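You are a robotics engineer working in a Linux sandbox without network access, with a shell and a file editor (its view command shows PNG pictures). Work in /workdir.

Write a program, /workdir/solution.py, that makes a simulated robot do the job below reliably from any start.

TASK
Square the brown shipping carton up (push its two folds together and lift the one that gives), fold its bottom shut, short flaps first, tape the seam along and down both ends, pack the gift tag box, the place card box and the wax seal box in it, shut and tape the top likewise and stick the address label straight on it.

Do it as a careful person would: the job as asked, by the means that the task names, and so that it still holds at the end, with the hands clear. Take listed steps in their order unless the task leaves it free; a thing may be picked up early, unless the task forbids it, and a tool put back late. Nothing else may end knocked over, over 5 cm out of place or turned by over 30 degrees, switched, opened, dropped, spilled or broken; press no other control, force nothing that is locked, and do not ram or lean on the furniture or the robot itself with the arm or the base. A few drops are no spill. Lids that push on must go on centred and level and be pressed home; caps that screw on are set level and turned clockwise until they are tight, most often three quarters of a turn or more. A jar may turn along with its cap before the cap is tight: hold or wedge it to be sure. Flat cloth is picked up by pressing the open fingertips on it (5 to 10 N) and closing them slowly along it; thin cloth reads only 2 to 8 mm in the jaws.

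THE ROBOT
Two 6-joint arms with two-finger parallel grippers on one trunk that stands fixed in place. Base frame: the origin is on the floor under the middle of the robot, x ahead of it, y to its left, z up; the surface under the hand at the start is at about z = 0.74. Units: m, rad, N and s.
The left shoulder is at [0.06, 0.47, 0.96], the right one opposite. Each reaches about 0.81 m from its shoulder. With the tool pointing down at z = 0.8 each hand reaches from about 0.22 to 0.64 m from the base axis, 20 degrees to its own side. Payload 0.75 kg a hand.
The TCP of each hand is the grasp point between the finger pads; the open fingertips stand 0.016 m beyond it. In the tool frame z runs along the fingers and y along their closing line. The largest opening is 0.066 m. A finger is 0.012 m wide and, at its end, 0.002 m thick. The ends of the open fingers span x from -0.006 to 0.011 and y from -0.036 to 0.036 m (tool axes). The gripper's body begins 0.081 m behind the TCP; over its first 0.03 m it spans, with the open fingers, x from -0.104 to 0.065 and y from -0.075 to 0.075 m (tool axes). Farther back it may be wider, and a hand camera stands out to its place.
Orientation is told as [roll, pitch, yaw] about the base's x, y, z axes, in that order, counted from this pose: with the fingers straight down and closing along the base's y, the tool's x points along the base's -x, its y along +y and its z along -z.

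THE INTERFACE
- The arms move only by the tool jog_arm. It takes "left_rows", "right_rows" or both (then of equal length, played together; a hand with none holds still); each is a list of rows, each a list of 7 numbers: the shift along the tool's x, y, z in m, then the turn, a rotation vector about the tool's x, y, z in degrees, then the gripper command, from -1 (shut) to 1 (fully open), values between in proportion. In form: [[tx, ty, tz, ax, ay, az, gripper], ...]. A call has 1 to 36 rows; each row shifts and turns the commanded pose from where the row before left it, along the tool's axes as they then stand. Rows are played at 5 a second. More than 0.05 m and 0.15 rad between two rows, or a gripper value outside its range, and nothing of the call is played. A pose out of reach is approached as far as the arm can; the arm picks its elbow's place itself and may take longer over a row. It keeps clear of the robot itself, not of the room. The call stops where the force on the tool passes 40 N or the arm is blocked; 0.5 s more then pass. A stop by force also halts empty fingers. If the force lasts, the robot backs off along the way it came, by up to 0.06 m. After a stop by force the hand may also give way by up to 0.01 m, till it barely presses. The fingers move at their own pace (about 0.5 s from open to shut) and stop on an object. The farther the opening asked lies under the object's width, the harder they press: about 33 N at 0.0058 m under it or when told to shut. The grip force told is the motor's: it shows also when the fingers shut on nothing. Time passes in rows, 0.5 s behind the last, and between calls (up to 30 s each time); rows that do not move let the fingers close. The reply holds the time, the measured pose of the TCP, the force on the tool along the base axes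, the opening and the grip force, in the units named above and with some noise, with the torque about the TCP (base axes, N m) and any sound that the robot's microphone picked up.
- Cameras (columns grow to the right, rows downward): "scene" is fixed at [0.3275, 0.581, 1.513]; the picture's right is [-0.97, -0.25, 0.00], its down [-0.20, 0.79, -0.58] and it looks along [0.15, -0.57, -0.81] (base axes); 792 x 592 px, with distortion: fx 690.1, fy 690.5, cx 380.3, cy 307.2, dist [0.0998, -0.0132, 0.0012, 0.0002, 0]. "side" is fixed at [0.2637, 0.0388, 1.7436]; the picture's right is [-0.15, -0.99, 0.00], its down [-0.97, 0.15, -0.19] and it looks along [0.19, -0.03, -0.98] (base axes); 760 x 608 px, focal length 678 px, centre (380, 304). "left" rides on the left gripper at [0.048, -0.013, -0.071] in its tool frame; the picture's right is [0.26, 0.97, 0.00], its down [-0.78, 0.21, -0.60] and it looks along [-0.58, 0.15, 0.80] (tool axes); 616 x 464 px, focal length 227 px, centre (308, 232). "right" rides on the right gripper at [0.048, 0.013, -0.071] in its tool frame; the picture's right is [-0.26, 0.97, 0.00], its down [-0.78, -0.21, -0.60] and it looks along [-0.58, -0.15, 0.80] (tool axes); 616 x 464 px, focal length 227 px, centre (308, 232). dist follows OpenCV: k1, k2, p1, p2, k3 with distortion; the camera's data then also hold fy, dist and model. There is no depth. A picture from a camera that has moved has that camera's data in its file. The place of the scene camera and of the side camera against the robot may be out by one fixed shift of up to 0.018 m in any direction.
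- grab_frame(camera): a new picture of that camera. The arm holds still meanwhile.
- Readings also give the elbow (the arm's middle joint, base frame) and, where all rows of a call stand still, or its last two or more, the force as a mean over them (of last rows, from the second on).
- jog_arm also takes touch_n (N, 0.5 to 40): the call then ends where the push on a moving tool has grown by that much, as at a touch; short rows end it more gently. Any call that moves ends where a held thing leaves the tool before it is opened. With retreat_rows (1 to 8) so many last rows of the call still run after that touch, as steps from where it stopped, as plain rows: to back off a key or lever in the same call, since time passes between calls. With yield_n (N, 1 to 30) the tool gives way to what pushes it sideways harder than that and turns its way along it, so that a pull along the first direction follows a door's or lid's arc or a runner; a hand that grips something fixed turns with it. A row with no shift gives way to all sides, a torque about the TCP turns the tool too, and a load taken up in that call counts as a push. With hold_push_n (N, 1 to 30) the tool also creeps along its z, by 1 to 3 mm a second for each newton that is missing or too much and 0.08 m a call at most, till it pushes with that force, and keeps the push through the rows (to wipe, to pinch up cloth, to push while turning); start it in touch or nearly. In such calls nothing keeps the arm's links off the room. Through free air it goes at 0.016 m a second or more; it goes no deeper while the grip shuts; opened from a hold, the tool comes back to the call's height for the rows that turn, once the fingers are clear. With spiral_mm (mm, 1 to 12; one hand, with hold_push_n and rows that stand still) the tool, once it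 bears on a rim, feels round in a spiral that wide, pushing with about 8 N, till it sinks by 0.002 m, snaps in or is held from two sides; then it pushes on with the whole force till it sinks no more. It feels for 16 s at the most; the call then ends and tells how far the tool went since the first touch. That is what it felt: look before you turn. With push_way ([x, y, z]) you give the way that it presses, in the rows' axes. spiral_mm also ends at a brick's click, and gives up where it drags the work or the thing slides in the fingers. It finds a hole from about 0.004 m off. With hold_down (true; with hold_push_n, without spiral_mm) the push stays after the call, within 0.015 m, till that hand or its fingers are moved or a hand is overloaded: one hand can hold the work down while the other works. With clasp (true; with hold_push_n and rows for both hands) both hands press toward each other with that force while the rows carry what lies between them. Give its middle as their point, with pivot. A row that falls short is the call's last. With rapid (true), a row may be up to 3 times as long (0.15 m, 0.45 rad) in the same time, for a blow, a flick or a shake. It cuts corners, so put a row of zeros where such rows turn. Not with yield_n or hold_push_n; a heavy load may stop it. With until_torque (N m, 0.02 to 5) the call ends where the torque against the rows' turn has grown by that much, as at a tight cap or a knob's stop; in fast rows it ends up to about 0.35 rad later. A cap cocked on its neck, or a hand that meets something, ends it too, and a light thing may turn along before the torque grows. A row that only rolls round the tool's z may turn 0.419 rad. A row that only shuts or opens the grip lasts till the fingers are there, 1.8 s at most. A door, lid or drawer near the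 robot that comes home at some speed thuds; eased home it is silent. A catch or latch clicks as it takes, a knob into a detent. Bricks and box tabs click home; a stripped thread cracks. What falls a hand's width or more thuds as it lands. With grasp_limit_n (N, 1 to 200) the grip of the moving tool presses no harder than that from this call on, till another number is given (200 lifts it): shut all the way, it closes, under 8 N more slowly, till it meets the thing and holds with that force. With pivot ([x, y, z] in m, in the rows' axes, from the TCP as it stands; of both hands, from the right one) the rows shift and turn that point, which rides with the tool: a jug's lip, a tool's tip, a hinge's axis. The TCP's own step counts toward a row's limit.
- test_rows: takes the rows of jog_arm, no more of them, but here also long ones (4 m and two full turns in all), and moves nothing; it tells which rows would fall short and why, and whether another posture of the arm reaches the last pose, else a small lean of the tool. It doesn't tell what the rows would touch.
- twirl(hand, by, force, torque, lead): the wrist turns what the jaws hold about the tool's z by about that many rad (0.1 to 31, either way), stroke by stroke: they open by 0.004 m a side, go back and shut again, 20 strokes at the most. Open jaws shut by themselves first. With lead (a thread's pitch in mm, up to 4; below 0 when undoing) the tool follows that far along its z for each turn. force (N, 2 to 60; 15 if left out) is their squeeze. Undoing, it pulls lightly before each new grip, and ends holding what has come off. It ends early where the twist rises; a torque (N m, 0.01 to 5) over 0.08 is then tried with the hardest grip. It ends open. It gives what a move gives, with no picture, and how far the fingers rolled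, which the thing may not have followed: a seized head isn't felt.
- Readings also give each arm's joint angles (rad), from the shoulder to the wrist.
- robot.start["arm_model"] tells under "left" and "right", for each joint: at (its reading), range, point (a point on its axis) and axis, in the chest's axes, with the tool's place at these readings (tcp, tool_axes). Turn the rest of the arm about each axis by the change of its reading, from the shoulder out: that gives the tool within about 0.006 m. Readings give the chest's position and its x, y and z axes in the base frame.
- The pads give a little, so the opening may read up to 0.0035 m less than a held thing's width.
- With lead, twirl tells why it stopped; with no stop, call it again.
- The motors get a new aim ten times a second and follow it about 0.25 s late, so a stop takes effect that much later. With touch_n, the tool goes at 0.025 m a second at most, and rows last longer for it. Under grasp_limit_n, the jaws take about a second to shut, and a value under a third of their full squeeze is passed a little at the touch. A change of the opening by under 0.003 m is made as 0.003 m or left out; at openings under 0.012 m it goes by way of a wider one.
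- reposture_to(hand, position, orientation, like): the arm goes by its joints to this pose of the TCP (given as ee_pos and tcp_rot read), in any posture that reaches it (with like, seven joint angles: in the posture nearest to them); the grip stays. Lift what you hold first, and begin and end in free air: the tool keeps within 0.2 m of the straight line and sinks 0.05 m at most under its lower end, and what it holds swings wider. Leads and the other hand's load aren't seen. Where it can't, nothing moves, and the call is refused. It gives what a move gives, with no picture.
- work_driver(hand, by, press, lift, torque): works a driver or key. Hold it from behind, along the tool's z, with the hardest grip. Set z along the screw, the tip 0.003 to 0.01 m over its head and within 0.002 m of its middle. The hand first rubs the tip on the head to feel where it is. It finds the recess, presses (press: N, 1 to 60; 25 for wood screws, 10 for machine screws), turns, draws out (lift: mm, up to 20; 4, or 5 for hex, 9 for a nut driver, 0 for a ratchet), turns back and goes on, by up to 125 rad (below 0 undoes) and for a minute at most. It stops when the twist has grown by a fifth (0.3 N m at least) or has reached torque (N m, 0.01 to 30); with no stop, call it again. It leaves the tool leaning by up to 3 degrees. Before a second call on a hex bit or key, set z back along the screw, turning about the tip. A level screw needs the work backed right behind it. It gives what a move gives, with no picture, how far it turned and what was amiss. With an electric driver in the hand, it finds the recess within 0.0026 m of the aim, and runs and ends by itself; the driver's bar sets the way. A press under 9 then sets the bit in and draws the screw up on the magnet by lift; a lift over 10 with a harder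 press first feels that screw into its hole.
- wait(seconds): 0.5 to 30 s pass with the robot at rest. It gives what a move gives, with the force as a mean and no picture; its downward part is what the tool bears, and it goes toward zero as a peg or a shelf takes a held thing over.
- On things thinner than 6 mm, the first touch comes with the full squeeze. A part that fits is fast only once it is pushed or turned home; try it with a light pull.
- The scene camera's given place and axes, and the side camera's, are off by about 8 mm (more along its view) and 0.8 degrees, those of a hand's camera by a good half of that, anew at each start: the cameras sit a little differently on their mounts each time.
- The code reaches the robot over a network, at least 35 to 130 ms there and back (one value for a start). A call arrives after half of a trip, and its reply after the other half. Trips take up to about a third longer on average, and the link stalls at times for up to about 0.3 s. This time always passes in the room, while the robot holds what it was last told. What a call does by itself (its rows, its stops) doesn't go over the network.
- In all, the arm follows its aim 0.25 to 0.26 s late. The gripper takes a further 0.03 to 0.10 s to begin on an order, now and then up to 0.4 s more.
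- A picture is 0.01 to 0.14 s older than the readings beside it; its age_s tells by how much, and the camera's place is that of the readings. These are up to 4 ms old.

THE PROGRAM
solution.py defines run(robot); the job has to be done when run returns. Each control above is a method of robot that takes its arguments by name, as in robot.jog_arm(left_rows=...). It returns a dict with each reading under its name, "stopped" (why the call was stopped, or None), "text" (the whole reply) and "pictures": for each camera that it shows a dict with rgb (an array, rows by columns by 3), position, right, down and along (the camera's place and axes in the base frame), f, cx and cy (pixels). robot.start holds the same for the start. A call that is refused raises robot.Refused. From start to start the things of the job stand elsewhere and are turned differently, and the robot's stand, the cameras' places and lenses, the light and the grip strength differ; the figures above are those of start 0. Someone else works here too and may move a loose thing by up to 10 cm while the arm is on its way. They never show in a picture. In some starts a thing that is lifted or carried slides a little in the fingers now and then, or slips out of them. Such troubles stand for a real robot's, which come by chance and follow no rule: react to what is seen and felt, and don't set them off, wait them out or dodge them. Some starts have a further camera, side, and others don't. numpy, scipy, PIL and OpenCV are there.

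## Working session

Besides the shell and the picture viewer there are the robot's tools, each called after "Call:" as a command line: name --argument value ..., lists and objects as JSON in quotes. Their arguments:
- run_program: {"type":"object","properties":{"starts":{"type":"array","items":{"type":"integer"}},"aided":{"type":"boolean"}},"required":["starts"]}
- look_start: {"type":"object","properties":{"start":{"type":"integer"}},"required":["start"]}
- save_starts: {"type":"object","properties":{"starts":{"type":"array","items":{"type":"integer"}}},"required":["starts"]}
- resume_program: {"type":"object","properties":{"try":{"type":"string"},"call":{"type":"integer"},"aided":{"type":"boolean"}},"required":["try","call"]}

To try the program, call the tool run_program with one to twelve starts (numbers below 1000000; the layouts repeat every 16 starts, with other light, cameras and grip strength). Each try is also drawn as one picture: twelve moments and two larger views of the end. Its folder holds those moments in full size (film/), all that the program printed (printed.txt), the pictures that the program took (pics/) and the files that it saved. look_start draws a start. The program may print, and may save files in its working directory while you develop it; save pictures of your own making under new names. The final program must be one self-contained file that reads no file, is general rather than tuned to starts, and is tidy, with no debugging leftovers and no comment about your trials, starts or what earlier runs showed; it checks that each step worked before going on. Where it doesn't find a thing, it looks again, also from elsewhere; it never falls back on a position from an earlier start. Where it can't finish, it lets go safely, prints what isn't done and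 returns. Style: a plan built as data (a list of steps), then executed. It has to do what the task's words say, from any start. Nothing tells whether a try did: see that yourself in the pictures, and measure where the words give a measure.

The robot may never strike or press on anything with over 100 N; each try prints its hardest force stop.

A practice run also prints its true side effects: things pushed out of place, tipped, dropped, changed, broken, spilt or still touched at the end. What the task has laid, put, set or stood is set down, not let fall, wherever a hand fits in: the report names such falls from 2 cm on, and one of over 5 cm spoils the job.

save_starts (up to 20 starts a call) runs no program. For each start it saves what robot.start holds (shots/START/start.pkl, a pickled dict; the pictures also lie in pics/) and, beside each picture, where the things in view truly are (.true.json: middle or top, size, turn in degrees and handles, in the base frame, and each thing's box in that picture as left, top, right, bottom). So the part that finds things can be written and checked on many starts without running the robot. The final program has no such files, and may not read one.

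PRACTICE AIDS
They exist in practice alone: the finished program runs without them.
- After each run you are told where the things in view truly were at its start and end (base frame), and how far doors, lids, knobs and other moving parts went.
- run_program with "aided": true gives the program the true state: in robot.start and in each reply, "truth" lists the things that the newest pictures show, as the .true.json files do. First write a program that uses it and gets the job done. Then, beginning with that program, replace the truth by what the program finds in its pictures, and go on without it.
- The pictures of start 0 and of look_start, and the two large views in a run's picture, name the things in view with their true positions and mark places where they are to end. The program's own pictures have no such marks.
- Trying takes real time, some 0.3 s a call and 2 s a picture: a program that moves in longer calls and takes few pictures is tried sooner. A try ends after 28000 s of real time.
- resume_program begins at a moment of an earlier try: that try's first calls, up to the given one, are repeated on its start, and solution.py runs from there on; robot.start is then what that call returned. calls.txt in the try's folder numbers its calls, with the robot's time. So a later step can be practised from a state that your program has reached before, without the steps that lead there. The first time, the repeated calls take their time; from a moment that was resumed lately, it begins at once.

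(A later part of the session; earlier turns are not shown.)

```bash
cd /workdir && wc -l src/*.py && cat e.py && cat mk
```

```text
   145 src/a_geo.py
   196 src/b_vis.py
   311 src/c_rig.py
   340 src/d_models.py
    34 src/e_shapes.py
   259 src/f_cell.py
   104 src/g_site.py
   121 src/h_square.py
    95 src/i_turn.py
   105 src/j_pack.py
   140 src/k_fold.py
   159 src/l_tape.py
    75 src/m_label.py
    49 src/y_plan.py
   170 src/z_dev.py
  2303 total
def main(cell):
    trace_on(); runplan(cell,tries=3)
#!/bin/bash
cd /workdir; cat src/[a-y]_*.py src/z_dev.py > lib.py; cat lib.py "$@" > solution.py; python3 -m py_compile solution.py
```

```bash
cd /workdir && cat src/a_geo.py src/b_vis.py
```

```text
from contextlib import suppress
from copy import copy
from itertools import product

import cv2
import numpy as np
from scipy.ndimage import map_coordinates
from scipy.optimize import least_squares
from scipy.spatial.transform import Rotation

# ---------------------------------------------------------------- geometry

EX, EY, EZ = np.eye(3)
TABLE = 0.74
rad, deg = np.radians, np.degrees
norm = np.linalg.norm


class Trouble(Exception):
    """A step did not come off."""


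def vec(*a):
    return np.array(a, float)


def unit(v):
    v = np.asarray(v, float)
    return v / norm(v)


def rot(v):
    """Rotation matrix of a rotation vector."""
    t = norm(v)
    if t < 1e-12:
        return np.eye(3)
    x, y, z = np.asarray(v) / t
    k = np.array([[0, -z, y], [z, 0, -x], [-y, x, 0]])
    return np.eye(3) + np.sin(t) * k + (1 - np.cos(t)) * k @ k


def rotvec(R):
    return Rotation.from_matrix(R).as_rotvec()


def wrap(a, period=2 * np.pi):
    return (a + period / 2) % period - period / 2


def heading(a):
    return vec(np.cos(a), np.sin(a), 0)


def aim(z, x):
    """Axes whose z is as given and whose x lies as near as it can to the given one."""
    z = unit(z)
    x = unit(x - z * (z @ np.asarray(x, float)))
    return np.column_stack([x, np.cross(z, x), z])


class Pose:
    """A place and axes; pose @ pose chains them, pose(points) maps points outward. The pose of a hand may also tell
    with what force the hand is to push there."""
    push = np.zeros(3)

    def __init__(self, p=(0, 0, 0), R=np.eye(3)):
        self.p, self.R = np.array(p, float), np.array(R, float)

    def __matmul__(self, other):
        return Pose(self.p + self.R @ other.p, self.R @ other.R)

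    def __call__(self, points):
        return np.asarray(points, float) @ self.R.T + self.p

    def __add__(self, shift):
        return Pose(self.p + shift, self.R)

    def inv(self):
        return Pose(-self.R.T @ self.p, self.R.T)

    def pushing(self, force):
        pose = Pose(self.p, self.R)
        pose.push = np.array(force, float)
        return pose

    def toward(self, other, t):
        pose = Pose(self.p + t * (other.p - self.p), self.R @ rot(t * rotvec(self.R.T @ other.R)))
        return pose.pushing(self.push + t * (other.push - self.push))

    def gap(self, other):
        return norm(other.p - self.p), norm(rotvec(self.R.T @ other.R))


# ---------------------------------------------------------------- the arms' kinematics

SIDE = {"left": 1, "right": -1}
Q_LOW = vec(-3.054, -1.815, 0.035, -3.054, -1.832, -3.054)
Q_HIGH = vec(3.054, 1.221, 3.106, 3.054, 2.199, 3.054)
UPPER, CRANK, FORE, HAND = np.hypot(0.3, 0.06), np.arctan2(0.06, 0.3), 0.3, 0.2
DOWN = np.diag([-1.0, 1.0, -1.0])
FLANGE = np.array([[0, 0, 1], [0, 1, 0], [-1, 0, 0.0]])
TIP = vec(0.004, 0, 0.016)


def shoulder(hand):
    return vec(0.06, 0.47 * SIDE[hand], 0.96)


def chain(hand, q):
    """Points on the six joint axes, the axes and the pose of the TCP."""
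    s, base = SIDE[hand], shoulder(hand)
    R1 = rot(-s * q[0] * EZ)
    elbow = base + R1 @ rot(q[1] * EY) @ vec(0.06, 0, 0.3)
    R3 = R1 @ rot((q[1] + q[2] - np.pi / 2) * EY)
    wrist = elbow + FORE * R3[:, 0]
    R4 = R3 @ rot(-s * q[3] * EX)
    R6 = R4 @ rot(q[4] * EY) @ rot(-s * q[5] * EX)
    axes = [-s * EZ, R1[:, 1], R1[:, 1], -s * R3[:, 0], R4[:, 1], -s * R6[:, 0]]
    points = [base, base, elbow, wrist, wrist, wrist]
    return np.array(points), np.array(axes), Pose(wrist + HAND * R6[:, 0], R6 @ FLANGE)


def forward(hand, q):
    return chain(hand, q)[2]


def solutions(hand, p, R):
    """The two elbow-up sets of joint angles for places and axes of the TCP; the arm is stretched for those out of reach."""
    s, w = SIDE[hand], p - HAND * R[..., 2] - shoulder(hand)
    bend = np.arccos(np.clip(((w * w).sum(-1) - UPPER ** 2 - FORE ** 2) / (2 * UPPER * FORE), -1, 1))
    turn = np.arctan2(w[..., 1], w[..., 0])
    upper = np.arctan2(np.hypot(w[..., 0], w[..., 1]), w[..., 2]) - np.arctan2(FORE * np.sin(bend), UPPER + FORE * np.cos(bend))
    out, up = np.sin(upper + bend), np.cos(upper + bend)
    x, y, z = np.moveaxis(R @ FLANGE.T, (-2, -1), (0, 1))
    radial, across = x * np.cos(turn) + y * np.sin(turn), y * np.cos(turn) - x * np.sin(turn)
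    along, over = radial * out + z * up, z * out - radial * up
    return np.array([np.stack([-s * turn, upper - CRANK, bend + CRANK, -s * np.arctan2(k * across[0], -k * over[0]),
                               k * np.arccos(np.clip(along[0], -1, 1)), -s * np.arctan2(k * along[1], k * along[2])], -1) for k in (1, -1)])


def inverse(hand, pose, near):
    """The joint angles for a pose, the nearest to `near` first; limits are not checked."""
    return sorted(solutions(hand, pose.p, pose.R), key=lambda q: np.abs(q - near)[3:].sum())


# ---------------------------------------------------------------- pictures

def camera_pose(picture):
    axes = np.column_stack([picture["right"], picture["down"], picture["along"]])
    return Pose(picture["position"], Rotation.from_matrix(axes).as_matrix())


class View:
    """A picture with its camera. Its features are log brightness, log green/red and log green/blue."""

    def __init__(self, name, picture, pose, white=(5.45, 0, 0.02)):
        self.name, self.pose, self.rgb = name, pose, np.asarray(picture["rgb"])
        self.f = vec(picture["f"], picture.get("fy", picture["f"]))
        self.c = vec(picture["cx"], picture["cy"])
        self.dist = picture.get("dist")
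        self.size = vec(*self.rgb.shape[1::-1])
        self.hidden = np.zeros(self.rgb.shape[:2], np.uint8)
        self.log = log = np.log(cv2.GaussianBlur(self.rgb.astype(np.float32), (0, 0), 0.6) + 12)
        self.feat = np.dstack([log.mean(2), log[..., 1] - log[..., 0], log[..., 1] - log[..., 2]])
        self.balance(white)

    def balance(self, white):
        """Stacks the features, counted from those of the bare table, on the picture's own colours."""
        self.white, self.maps = white, {}
        self.stack = np.dstack([self.feat - np.float32(white), np.exp(self.log)])

    def depth(self, points):
        return (np.asarray(points) - self.pose.p) @ self.pose.R[:, 2]

    def project(self, points, pose=None):
        pose = pose or self.pose
        X = (np.asarray(points, float) - pose.p) @ pose.R
        xy = X[..., :2] / np.maximum(X[..., 2:], 1e-3)
        if self.dist is not None:
            k1, k2, p1, p2, k3 = self.dist
            x, y = xy[..., 0], xy[..., 1]
            r2 = np.minimum(x * x + y * y, 2.0)
            k = 1 + r2 * (k1 + r2 * (k2 + r2 * k3))
            xy = np.stack([x * k + 2 * p1 * x * y + p2 * (r2 + 2 * x * x),
                           y * k + p1 * (r2 + 2 * y * y) + 2 * p2 * x * y], -1)
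        return xy * self.f + self.c

    def inside(self, uv, margin=2):
        return ((uv > margin) & (uv < self.size - 1 - margin)).all(-1)

    def cover(self, solid, mask):
        """Paints a convex solid's shadow into a mask, and returns which of its corners go round it."""
        uv = np.float32(np.clip(self.project(solid), -4000, 4000))
        hull = cv2.convexHull(uv, returnPoints=False)[:, 0]
        cv2.fillConvexPoly(mask, np.int32(uv[hull] * 16), 1, shift=4)
        return hull

    def hide(self, solids):
        for solid in solids:
            if self.depth(solid).min() > -0.005:
                self.cover(solid, self.hidden)

    def behind(self, solids):
        """The same view with these solids marked as well."""
        view = copy(self)
        view.hidden, view.maps = self.hidden.copy(), {}
        view.hide(solids)
        return view

    def sample(self, uv, image=None):
        image = self.feat if image is None else image
        flat = uv.reshape(-1, 2).astype(np.float32)
        grid = np.vstack([flat, np.zeros((1000 - len(flat) % 1000, 2), np.float32)]).reshape(-1, 1000, 2)
        out = cv2.remap(image, grid[..., 0], grid[..., 1], cv2.INTER_LINEAR, borderMode=cv2.BORDER_REPLICATE)
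        return out.reshape((-1,) + image.shape[2:])[:len(flat)].reshape(uv.shape[:-1] + image.shape[2:])

    def across(self, points, along, outward):
        """Where edge points lie in the picture, the edge's normal there, and pixels per metre along it."""
        uv = self.project(points)
        t = self.project(points + 1e-3 * along) - uv
        n = t[:, ::-1] * (-1, 1) / (norm(t, axis=1, keepdims=True) + 1e-12)
        k = ((self.project(points + 1e-3 * outward) - uv) * n).sum(1)
        return uv, n * np.where(k < 0, -1, 1)[:, None], np.abs(k) * 1e3

    def profile(self, uv, n, reach, image=None):
        """Half-pixel steps across an edge: the steps, what is seen there, and whether it is in the picture."""
        d = np.arange(-reach, reach + 0.01, 0.5)
        line = uv[:, None] + d[None, :, None] * n[:, None]
        t = (n[:, ::-1] * (-1.5, 1.5))[:, None]
        return d, sum(self.sample(line + k * t, image) for k in (-1, 0, 1)) / 3, self.inside(line)


def peak(d, score):
    """Place and height of each row's highest score."""
    k = np.clip(score.argmax(1), 1, len(d) - 2)
    a, b, c = (score[np.arange(len(k)), k + j] for j in (-1, 0, 1))
    return d[k] + 0.5 * np.clip(0.5 * (a - c) / np.minimum(a - 2 * b + c, -1e-9), -1, 1), b * (b >= a) * (b >= c)


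def along_lines(lines, step):
    """Points on (from, to, outward) lines, with the lines' directions and outward directions."""
    out = []
    for a, b, outward in lines:
        a, b = np.asarray(a, float), np.asarray(b, float)
        k = max(2, round(norm(b - a) / step))
        out.append([a + (b - a) * ((np.arange(k) + 0.5) / k)[:, None], np.tile(unit(b - a), (k, 1)),
                    np.tile(vec(*outward), (k, 1))])
    return [np.vstack(part) for part in zip(*out)]


def soften(r):
    """Residuals whose squares sum to a Cauchy loss."""
    return np.sign(r) * np.sqrt(np.log1p(r * r))


def table_grid(xs, ys, z):
    X, Y = np.meshgrid(xs, ys, indexing="ij")
    return np.stack([X, Y, np.full_like(X, z)], -1)


# ---------------------------------------------------------------- the cutting mat, as a ruler for all cameras

MAT_HALF = vec(0.2, 0.22, 0)
MAT_RIM = along_lines([((k * 0.2, -0.22, 0), (k * 0.2, 0.22, 0), (k, 0, 0)) for k in (1, -1)]
                      + [((-0.2, k * 0.22, 0), (0.2, k * 0.22, 0), (0, k, 0)) for k in (1, -1)], 0.005)
MAT_GRID = along_lines([((x, -0.2, 0), (x, 0.2, 0), EX) for x in np.arange(-0.18, 0.18, 0.05)]
                       + [((-0.18, y, 0), (0.18, y, 0), EY) for y in np.arange(-0.2, 0.21, 0.05)], 0.01)


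def find_mat(views):
    """Middle of the mat: the place that holds the most green and the least bare table."""
    grid = table_grid(np.arange(0.1, 1.0, 0.004), np.arange(-0.5, 0.5, 0.004), TABLE)
    score = np.zeros(grid.shape[:2], np.float32)
    for view in views:
        uv = view.project(grid)
        f = view.sample(uv)
        bare = (f[..., 0] > 4.9) & (np.abs(f[..., 1]) < 0.1) & (f[..., 2] < 0.15)
        score += ((f[..., 1] > 0.18) * 1.0 - bare) * view.inside(uv) / len(views)
    score = cv2.boxFilter(score, -1, (110, 100))
    return grid[np.unravel_index(score.argmax(), score.shape)] if score.max() > 0.08 else None


def mat_marks(view, mat, reach, grid):
    """Points of the mat's rim or grid lines, with where they are seen and the normal there."""
    points, along, outward = MAT_GRID if grid else MAT_RIM
    points = points + mat
    uv, n, scale = view.across(points, along, outward)
    ok = view.inside(uv, 6 if grid else -reach) & (view.depth(points) > 0.03) & (scale > (300 if grid else 100))
    points, uv, n = points[ok], uv[ok], n[ok]
    if not len(points):
        return points, uv, n
    d, f, seen = view.profile(uv, n, reach + 3)
    if grid:
        a, mid, b = f[:, 2:-10], f[:, 6:-6], f[:, 10:-2]
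        good = (np.minimum(a[..., 1], b[..., 1]) > 0.15) & (np.abs(a[..., 0] - b[..., 0]) < 0.12)
        score = (mid[..., 0] - 0.5 * (a[..., 0] + b[..., 0])) / 0.03
    else:
        a, b, light = f[:, :-12], f[:, 12:], np.exp(f[..., 0])
        good = ((a[..., 1] - b[..., 1] > 0.12) & (a[..., 1] > 0.1) & (b[..., 0] - a[..., 0] > 0.15)
                & (b[..., 2] < 0.17) & seen[:, :-12] & seen[:, 12:])
        score = (light[:, 7:-5] - light[:, 5:-7]) / 6
    off, height = peak(d[6:-6], score * good)
    return points[height > 1], (uv + off[:, None] * n)[height > 1], n[height > 1]


def table_white(view, mat):
    """The features of the bare table round the mat."""
    points = mat + MAT_RIM[0] + 0.015 * MAT_RIM[2]
    uv = view.project(points)
    f = view.sample(uv)[view.inside(uv) & (view.depth(points) > 0.03)]
    f = f[(f[:, 0] > 4.6) & (np.abs(f[:, 1]) < 0.13) & (np.abs(f[:, 2]) < 0.16)]
    return np.median(f[f[:, 0] >= np.median(f[:, 0])], 0) if len(f) > 20 else view.white


def align_to_mat(view, mat, shift, turn, reaches):
    """Moves the view's camera so that the mat fits. Returns the fit's information matrix, or None."""
    given, x = view.pose, np.zeros(6)

    def moved(x):
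        return Pose(given.p + x[:3], rot(x[3:]) @ given.R)

    def misses(x):
        return ((view.project(points, moved(x)) - uv) * n).sum(1)

    for reach in reaches:
        marks = [mat_marks(view, mat, reach, grid) for grid in ((False, True) if reach <= 3 else (False,))]
        points, uv, n = (np.vstack(part) for part in zip(*marks))
        if len(points) < 25:
            view.pose = given
            return None
        fit = least_squares(lambda x: np.r_[0.5 * soften(misses(x) / max(0.4, reach / 6)), x[:3] / shift, x[3:] / turn],
                            x, x_scale=[0.01] * 3 + [0.03] * 3, max_nfev=30)
        x = fit.x
        view.pose = moved(x)
    if np.mean(np.abs(misses(x)) < 0.7) < 0.85:
        view.pose = given
        return None
    view.grid_marks = len(marks[-1][0])
    return fit.jac.T @ fit.jac
```

```bash
cd /workdir && cat src/c_rig.py
```

```text
# ---------------------------------------------------------------- moving the arms

LAG = rad(vec(0.1, 0.8, 0.48, 0.25, 0.27, 0.2))         # how far friction keeps each joint behind its command
DROOP = rad(vec(0, 0.21, 0.3, 1.6, 1.6, 1.6))           # how far each joint sinks for 1 N m of the arm's own weight
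GIVE = rad(vec(0.76, 0.18, 0.16, 0.85, 0.16, 3.0))      # how far each joint gives to 1 N m from outside
STRETCHED = vec(-9, -9, CRANK + 0.1, -9, -9, -9)
ERROR_SPREAD = np.r_[rad(vec(0.8, 0.5, 0.5, 3, 2, 3)), 0.012, 0.012, 0.002, [0.0035] * 3, [rad(0.5)] * 3]


def read_pose(reply, hand):
    return Pose(reply[hand + "_ee_pos"], Rotation.from_euler("xyz", reply[hand + "_tcp_rot"]).as_matrix() @ DOWN)


def grip_for(opening):
    return float(np.clip((opening - 0.002) / 0.032 - 1, -1, 1))


def tips_at(point, R):
    """The pose of the TCP that puts the middle of the fingertips at a point."""
    return Pose(point - R @ TIP, R)


class Arm:
    """One arm: how its true pose differs from its readings, and what to command to reach a true pose."""

    def __init__(self, hand, start):
        self.hand, self.side = hand, SIDE[hand]
        self.error = np.zeros(15)                       # joint offsets, shift of the base, shift and turn of the camera
        self.sightings = []
        self.command = read_pose(start, hand)
        self.mount = self.command.inv() @ camera_pose(start["pictures"][hand])
        self.read(start)
        self.aim = self.q.copy()                        # the joint readings that the last row was meant to give
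        self.trend, self.bias, self.adrift = np.zeros(6), np.zeros(6), False
        self.grip, self.push, self.point = 1.0, np.zeros(3), TIP
        self.carried, self.hold, self.pinching = None, Pose(), False
        self.grasp = self.lifted = None                 # the hold and the pose with which the thing left the table
        self.held, self.load = [], (0.0, np.zeros(3))   # the blocks of what it carries; their mass and its place

    def read(self, reply):
        rough = np.delete(reply[self.hand + "_joint angles"], 2)
        self.q = inverse(self.hand, read_pose(reply, self.hand), rough)[0]
        self.opening = reply[self.hand + "_finger_gap"]
        self.force = vec(*reply[self.hand + "_wrist_force"])

    def true(self, q, error=None):
        error = self.error if error is None else error
        return forward(self.hand, q + error[:6]) + error[6:9]

    def eye(self, error=None):
        error = self.error if error is None else error
        return Pose(self.mount.p + error[9:12], rot(error[12:]) @ self.mount.R)

    @property
    def pose(self):
        return self.true(self.q)

    @property
    def goal(self):
        return self.true(self.aim).pushing(self.push)

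    @property
    def miss(self):
        return self.pose(self.point) - self.goal(self.point)

    def postures(self, pose, near, margin=0.06):
        """The joint readings that give a true pose, the nearest to `near` first."""
        found = [q - self.error[:6] for q in inverse(self.hand, pose + -self.error[6:9], near + self.error[:6])]
        return [q for q in found if (q > Q_LOW + margin).all() and (q < Q_HIGH - margin).all() and q[2] > CRANK + 0.15]

    def trace(self, path, q):
        """The joint readings along a path of true poses from q on, or None where the arm can't follow it."""
        track = [q]
        for pose in path:
            found = self.postures(pose, track[-1])
            if not found or np.abs(found[0] - track[-1]).max() > 1.5:
                return None
            track.append(found[0])
        return track[1:]

    def bend(self, path, point, slack):
        """Smooth joint readings, clear of the joints' ends and of a straight wrist, that keep a point of the hand on a path of poses and let the
        hand's axes give way where they must; slack is the matrix of how far they may turn. Returns them and the worst
        turn, as a multiple of the slack."""
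        count, weight, best = len(path), np.linalg.inv(slack), (None, np.inf)
        smooth = np.kron(np.diff(np.eye(count), axis=0), np.eye(6)) / 0.35
        for q in inverse(self.hand, path[count // 2], self.aim):
            track, low, high = np.tile(q, (count, 1)), np.maximum(Q_LOW + 0.2, STRETCHED + 0.5), Q_HIGH - 0.2
            (low if q[4] > 0 else high)[4] = 0.2 * np.sign(q[4])
            for _ in range(30):
                outside = np.clip(track, low, high) - track
                normal = smooth.T @ smooth + np.diag(1e3 * (outside != 0).ravel() + 1.0)
                pull, misses = 1e3 * outside.ravel() - smooth.T @ smooth @ track.ravel(), []
                for k, pose in enumerate(path):
                    points, axes, tcp = chain(self.hand, track[k] + self.error[:6])
                    rates = np.vstack([np.cross(axes, tcp(point) - points).T / 0.001, weight @ axes.T])
                    misses.append(np.r_[(pose(point) - tcp(point) - self.error[6:9]) / 0.001, weight @ rotvec(pose.R @ tcp.R.T)])
                    normal[6 * k:6 * k + 6, 6 * k:6 * k + 6] += rates.T @ rates
                    pull[6 * k:6 * k + 6] += rates.T @ misses[-1]
                step = np.linalg.solve(normal, pull).reshape(count, 6)
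                track = track + step / np.maximum(1, np.abs(step).max(1, keepdims=True) / 0.25)
                if np.abs(step).max() < 0.004:
                    break
            best = min(best, (track, np.abs(misses).max()), key=lambda b: b[1])
        return best

    def ease(self, q):
        """How far, in rad, the arm is from its joints' ends, from full stretch and from a straight wrist."""
        ends = np.minimum(q - Q_LOW, Q_HIGH - q).min(-1)
        return np.min([ends, 0.6 * (q[..., 2] - CRANK - 0.1), np.abs(q[..., 4]), np.abs(q[..., 4] + self.error[4])], 0)

    def sag(self, q):
        """How far the joints give under the arm's own weight, the load and the push that is asked for."""
        points, axes, tcp = chain(self.hand, q)

        def torque(at, force, joints=6):
            return (np.cross(at - points, force) * axes).sum(1) * (np.arange(6) < joints)

        weight = -9.81 * EZ
        own = torque(points[2], 0.7 * weight, 2) + torque(points[3], 0.5 * weight, 3) + torque(tcp((-0.015, 0, -0.12)), 0.3 * weight)
        return DROOP * own + GIVE * (torque(tcp(self.load[1]), self.load[0] * weight) - torque(tcp(self.point), self.push)) + self.bias

    def ask(self, q):
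        """What to command for the joints to come to rest at q."""
        self.trend = np.clip(self.trend + (q - self.aim) / rad(0.12), -1, 1)
        return np.clip(q - self.sag(q) + LAG * self.trend, np.maximum(Q_LOW + 0.01, STRETCHED), Q_HIGH - 0.01)

    def row(self, q, push):
        self.push = push
        command = forward(self.hand, self.ask(q))
        step = self.command.inv() @ command
        shift, turn = step.p, rotvec(step.R)
        shift, turn = shift * min(1, 0.0495 / (norm(shift) + 1e-12)), turn * min(1, 0.149 / (norm(turn) + 1e-12))
        self.command, self.aim = self.command @ Pose(shift, rot(turn)), q
        return [float(x) for x in (*shift, *deg(turn), self.grip)]

    def calibrate(self, q, pose, information):
        """Takes in one sighting of the camera's true pose at the joint readings q."""
        floor = np.diag([0.0005 ** 2] * 3 + [0.002 ** 2] * 3)
        weight = np.linalg.cholesky(np.linalg.inv(np.linalg.inv(information) + floor)).T
        self.sightings.append((q, pose, weight))

        def misses(x):
            out = []
            for q, seen, weight in self.sightings:
                eye = self.true(q, x * ERROR_SPREAD) @ self.eye(x * ERROR_SPREAD)
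                out.append(weight @ np.r_[seen.p - eye.p, rotvec(seen.R @ eye.R.T)])
            return np.concatenate(out)

        fit = least_squares(lambda x: np.r_[misses(x), x], self.error / ERROR_SPREAD, loss="soft_l1", f_scale=2.0)
        self.error = fit.x * ERROR_SPREAD
        return np.abs(misses(fit.x)).max()


class Rig:
    """Both arms and all cameras, in the frame in which the mat lies where it was first seen."""

    def __init__(self, robot):
        self.robot, self.reply = robot, robot.start
        self.arms = {hand: Arm(hand, robot.start) for hand in SIDE}
        self.left, self.right = self.arms["left"], self.arms["right"]
        self.fixed = {name: camera_pose(p) for name, p in robot.start["pictures"].items() if name not in SIDE}
        self.white = {name: vec(5.45, 0, 0.02) for name in robot.start["pictures"]}
        self.mat = None

    def call(self, control, **arguments):
        self.reply = getattr(self.robot, control)(**arguments)
        for arm in self.arms.values():
            arm.read(self.reply)
        return self.reply

    def look(self, name):
        picture = self.robot.grab_frame(camera=name)["pictures"][name]
        if name in self.fixed:
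            return View(name, picture, self.fixed[name], self.white[name])
        arm = self.arms[name]
        q = inverse(name, camera_pose(picture) @ arm.mount.inv(), arm.q)[0]
        view = View(name, picture, arm.true(q) @ arm.eye(), self.white[name])
        view.q = q
        return view

    def play(self, tracks, **options):
        """Plays tracks ({arm: [(q, push), ...]}) together, a row for each entry."""
        count = max(len(track) for track in tracks.values())
        for first in range(0, count, 36):
            rows = {arm.hand + "_rows": [arm.row(*track[min(k, len(track) - 1)]) for k in range(first, min(count, first + 36))]
                    for arm, track in tracks.items()}
            reply = self.call("jog_arm", **rows, **options)
            if reply["stopped"] or "out of reach" in reply["text"]:
                for arm in tracks:
                    arm.aim, arm.push, arm.adrift = arm.q.copy(), np.zeros(3), True
                    arm.command = forward(arm.hand, arm.q if reply["stopped"] else arm.ask(arm.q))
                raise Trouble("a move was cut short: " + (reply["stopped"] or "out of reach"))

    def glide(self, tracks, speed=np.inf, **options):
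        """Plays tracks together, with more rows between their entries where one would be too long or too fast."""
        fine = {arm: [] for arm in tracks}
        for k in range(max(len(track) for track in tracks.values())):
            ends = {arm: (fine[arm][-1] if k else (arm.aim, arm.push), track[min(k, len(track) - 1)]) for arm, track in tracks.items()}
            marks = np.linspace(0, 1, 2 + int(max(np.abs(b[0] - a[0]).max() for a, b in ends.values()) / 0.1))
            rows = np.r_[0, np.cumsum(np.max([rows_needed(arm, a, b, marks, speed) for arm, (a, b) in ends.items()], 0) + 1e-6)]
            for t in np.interp(np.linspace(0, rows[-1], int(rows[-1] - 1e-3) + 2)[1:], rows, marks):
                for arm, (a, b) in ends.items():
                    fine[arm].append((a[0] + (b[0] - a[0]) * t, a[1] + (b[1] - a[1]) * t))
        self.play(fine, **options)

    def move(self, goals, speed=0.2, **options):
        """Straight lines through one or more true poses ({arm: pose or [pose, ...]}), the hands keeping pace."""
        goals = {arm: [arm.goal] + (goal if isinstance(goal, list) else [goal]) for arm, goal in goals.items()}
        paths = {arm: [] for arm in goals}
        for k in range(1, max(len(goal) for goal in goals.values())):
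            ends = {arm: (goal[min(k - 1, len(goal) - 1)], goal[min(k, len(goal) - 1)]) for arm, goal in goals.items()}
            parts = max(1, *(int(np.ceil(max(d, a / 4) * 5 / speed - 1e-6)) for d, a in (p.gap(q) for p, q in ends.values())))
            for arm, (a, b) in ends.items():
                paths[arm] += [a.toward(b, (j + 1) / parts) for j in range(parts)]
        tracks = {arm: arm.trace(path, arm.aim) for arm, path in paths.items()}
        if None in tracks.values():
            raise Trouble("a hand can't follow its path")
        self.glide({arm: list(zip(tracks[arm], (pose.push for pose in paths[arm]))) for arm in paths}, **options)

    def swing(self, routes):
        """Goes by the joints through free air ({arm: [q, ...]})."""
        self.glide({arm: [(q, np.zeros(3)) for q in route] for arm, route in routes.items()})

    def sync(self, arm, q):
        """Goes by the joints to q, and leaves the commanded pose known exactly."""
        arm.push = np.zeros(3)
        command = forward(arm.hand, arm.ask(q))
        try:
            self.call("reposture_to", hand=arm.hand, position=command.p.tolist(), like=np.insert(q, 2, 0).tolist(),
                      orientation=Rotation.from_matrix(command.R @ DOWN).as_euler("xyz").tolist())
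            arm.command, arm.aim, arm.adrift = command, q, False
        except self.robot.Refused:
            self.swing({arm: [q]})

    def stay(self, arms, rows=1, **options):
        self.play({arm: [(arm.aim, arm.push)] * rows for arm in arms}, **options)

    def settle(self, *arms):
        """In free air: learns by how much the joints have missed their aim, and makes up for it."""
        for arm in arms:
            miss = arm.q - arm.aim
            arm.bias += miss * np.where(miss * arm.trend < 0, 1.0, 0.7)
            arm.trend = np.where(np.abs(miss) > rad(0.15), -np.sign(miss), arm.trend)
        self.stay(arms)

    def grip(self, arm, opening, rows=3, **options):
        arm.grip = grip_for(opening)
        self.stay([arm], rows, **options)


def rows_needed(arm, a, b, marks, speed):
    """How many rows a straight move of the joints takes from mark to mark. Near full stretch the joints' friction reads
    as a great force, so the arm has to rise and fold slowly there."""
    qs, rows = a[0] + (b[0] - a[0]) * marks[:, None], []
    poses, step = [forward(arm.hand, q) for q in qs], qs[1] - qs[0]
    for q, here, there in zip(qs, poses, poses[1:]):
        distance, turn = here.gap(there)
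        pace = max(norm(there(arm.point) - here(arm.point)), turn / 4) * 5 / speed
        folding = max(step[2], -2 * step[1]) / (0.01 * np.exp(max(0, q[2] + step[2] / 2 - 0.76) / 0.14))
        rows.append(max(distance / 0.044, turn / 0.135, pace, folding, np.abs(step).max() / 0.25, norm(b[1] - a[1]) * marks[1] / 5))
    return rows


# ---------------------------------------------------------------- calibration

# camera's place from the mat's middle (y to the hand's own side), height over the table, and the wrist's roll
SIGHTINGS = [(-0.13, 0.22, 0.36, 0.6), (-0.04, 0.14, 0.27, 2.3), (-0.17, 0.05, 0.27, 1.2), (-0.2, 0.15, 0.24, -0.8),
             (-0.02, 0.25, 0.30, -1.9), (-0.12, 0.1, 0.33, -0.2), (-0.1, 0.2, 0.3, 1.7)]


def parked(arm):
    return vec(0.25, -0.45, 1.75, 0, 1.75, 0.25)


def gaze(arm, eye, target, roll):
    """Joint readings that put the hand's camera at `eye`, looking at `target`, with the wrist rolled about so."""
    poses = [Pose(eye, aim(target - eye, heading(a))) @ arm.eye().inv() for a in np.arange(0, 2 * np.pi, 0.2)]
    found = [q for pose in poses for q in arm.postures(pose, arm.aim, 0.15) if q[2] > 0.55 and q[4] > 0.25 and abs(q[3]) < 1.4]
    return min(found, key=lambda q: abs(q[5] - roll), default=None)


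def calibrate(rig):
    for arm in rig.arms.values():
        rig.sync(arm, parked(arm))
    views = [rig.look(name) for name in rig.fixed]
    rig.mat = find_mat(views)
    if rig.mat is None:
        raise Trouble("the mat is not to be seen")
    for view in views:
        if align_to_mat(view, rig.mat, 0.012, 0.015, (25, 12, 6, 3, 2)) is not None:
            rig.fixed[view.name] = view.pose
        rig.white[view.name] = table_white(view, rig.mat)
    for arm in rig.arms.values():
        for x, y, z, roll in SIGHTINGS:
            q = gaze(arm, rig.mat + vec(x, y * arm.side, z), rig.mat + vec(-0.02, 0.03 * arm.side, 0), roll)
            if q is None:
                continue
            rig.sync(arm, q)
            view = rig.look(arm.hand)
            information = align_to_mat(view, rig.mat, 0.02, 0.06, (45, 25, 12, 6, 3, 2))
            if information is not None and view.grid_marks > 50:
                rig.white[arm.hand] = table_white(view, rig.mat)
                worst = arm.calibrate(view.q, view.pose, information)
                if len(arm.sightings) >= 5 and worst < 4:
                    break
        rig.sync(arm, parked(arm))
        if len(arm.sightings) < 3:
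            raise Trouble(f"the {arm.hand} hand's camera can't be set against the mat")
```

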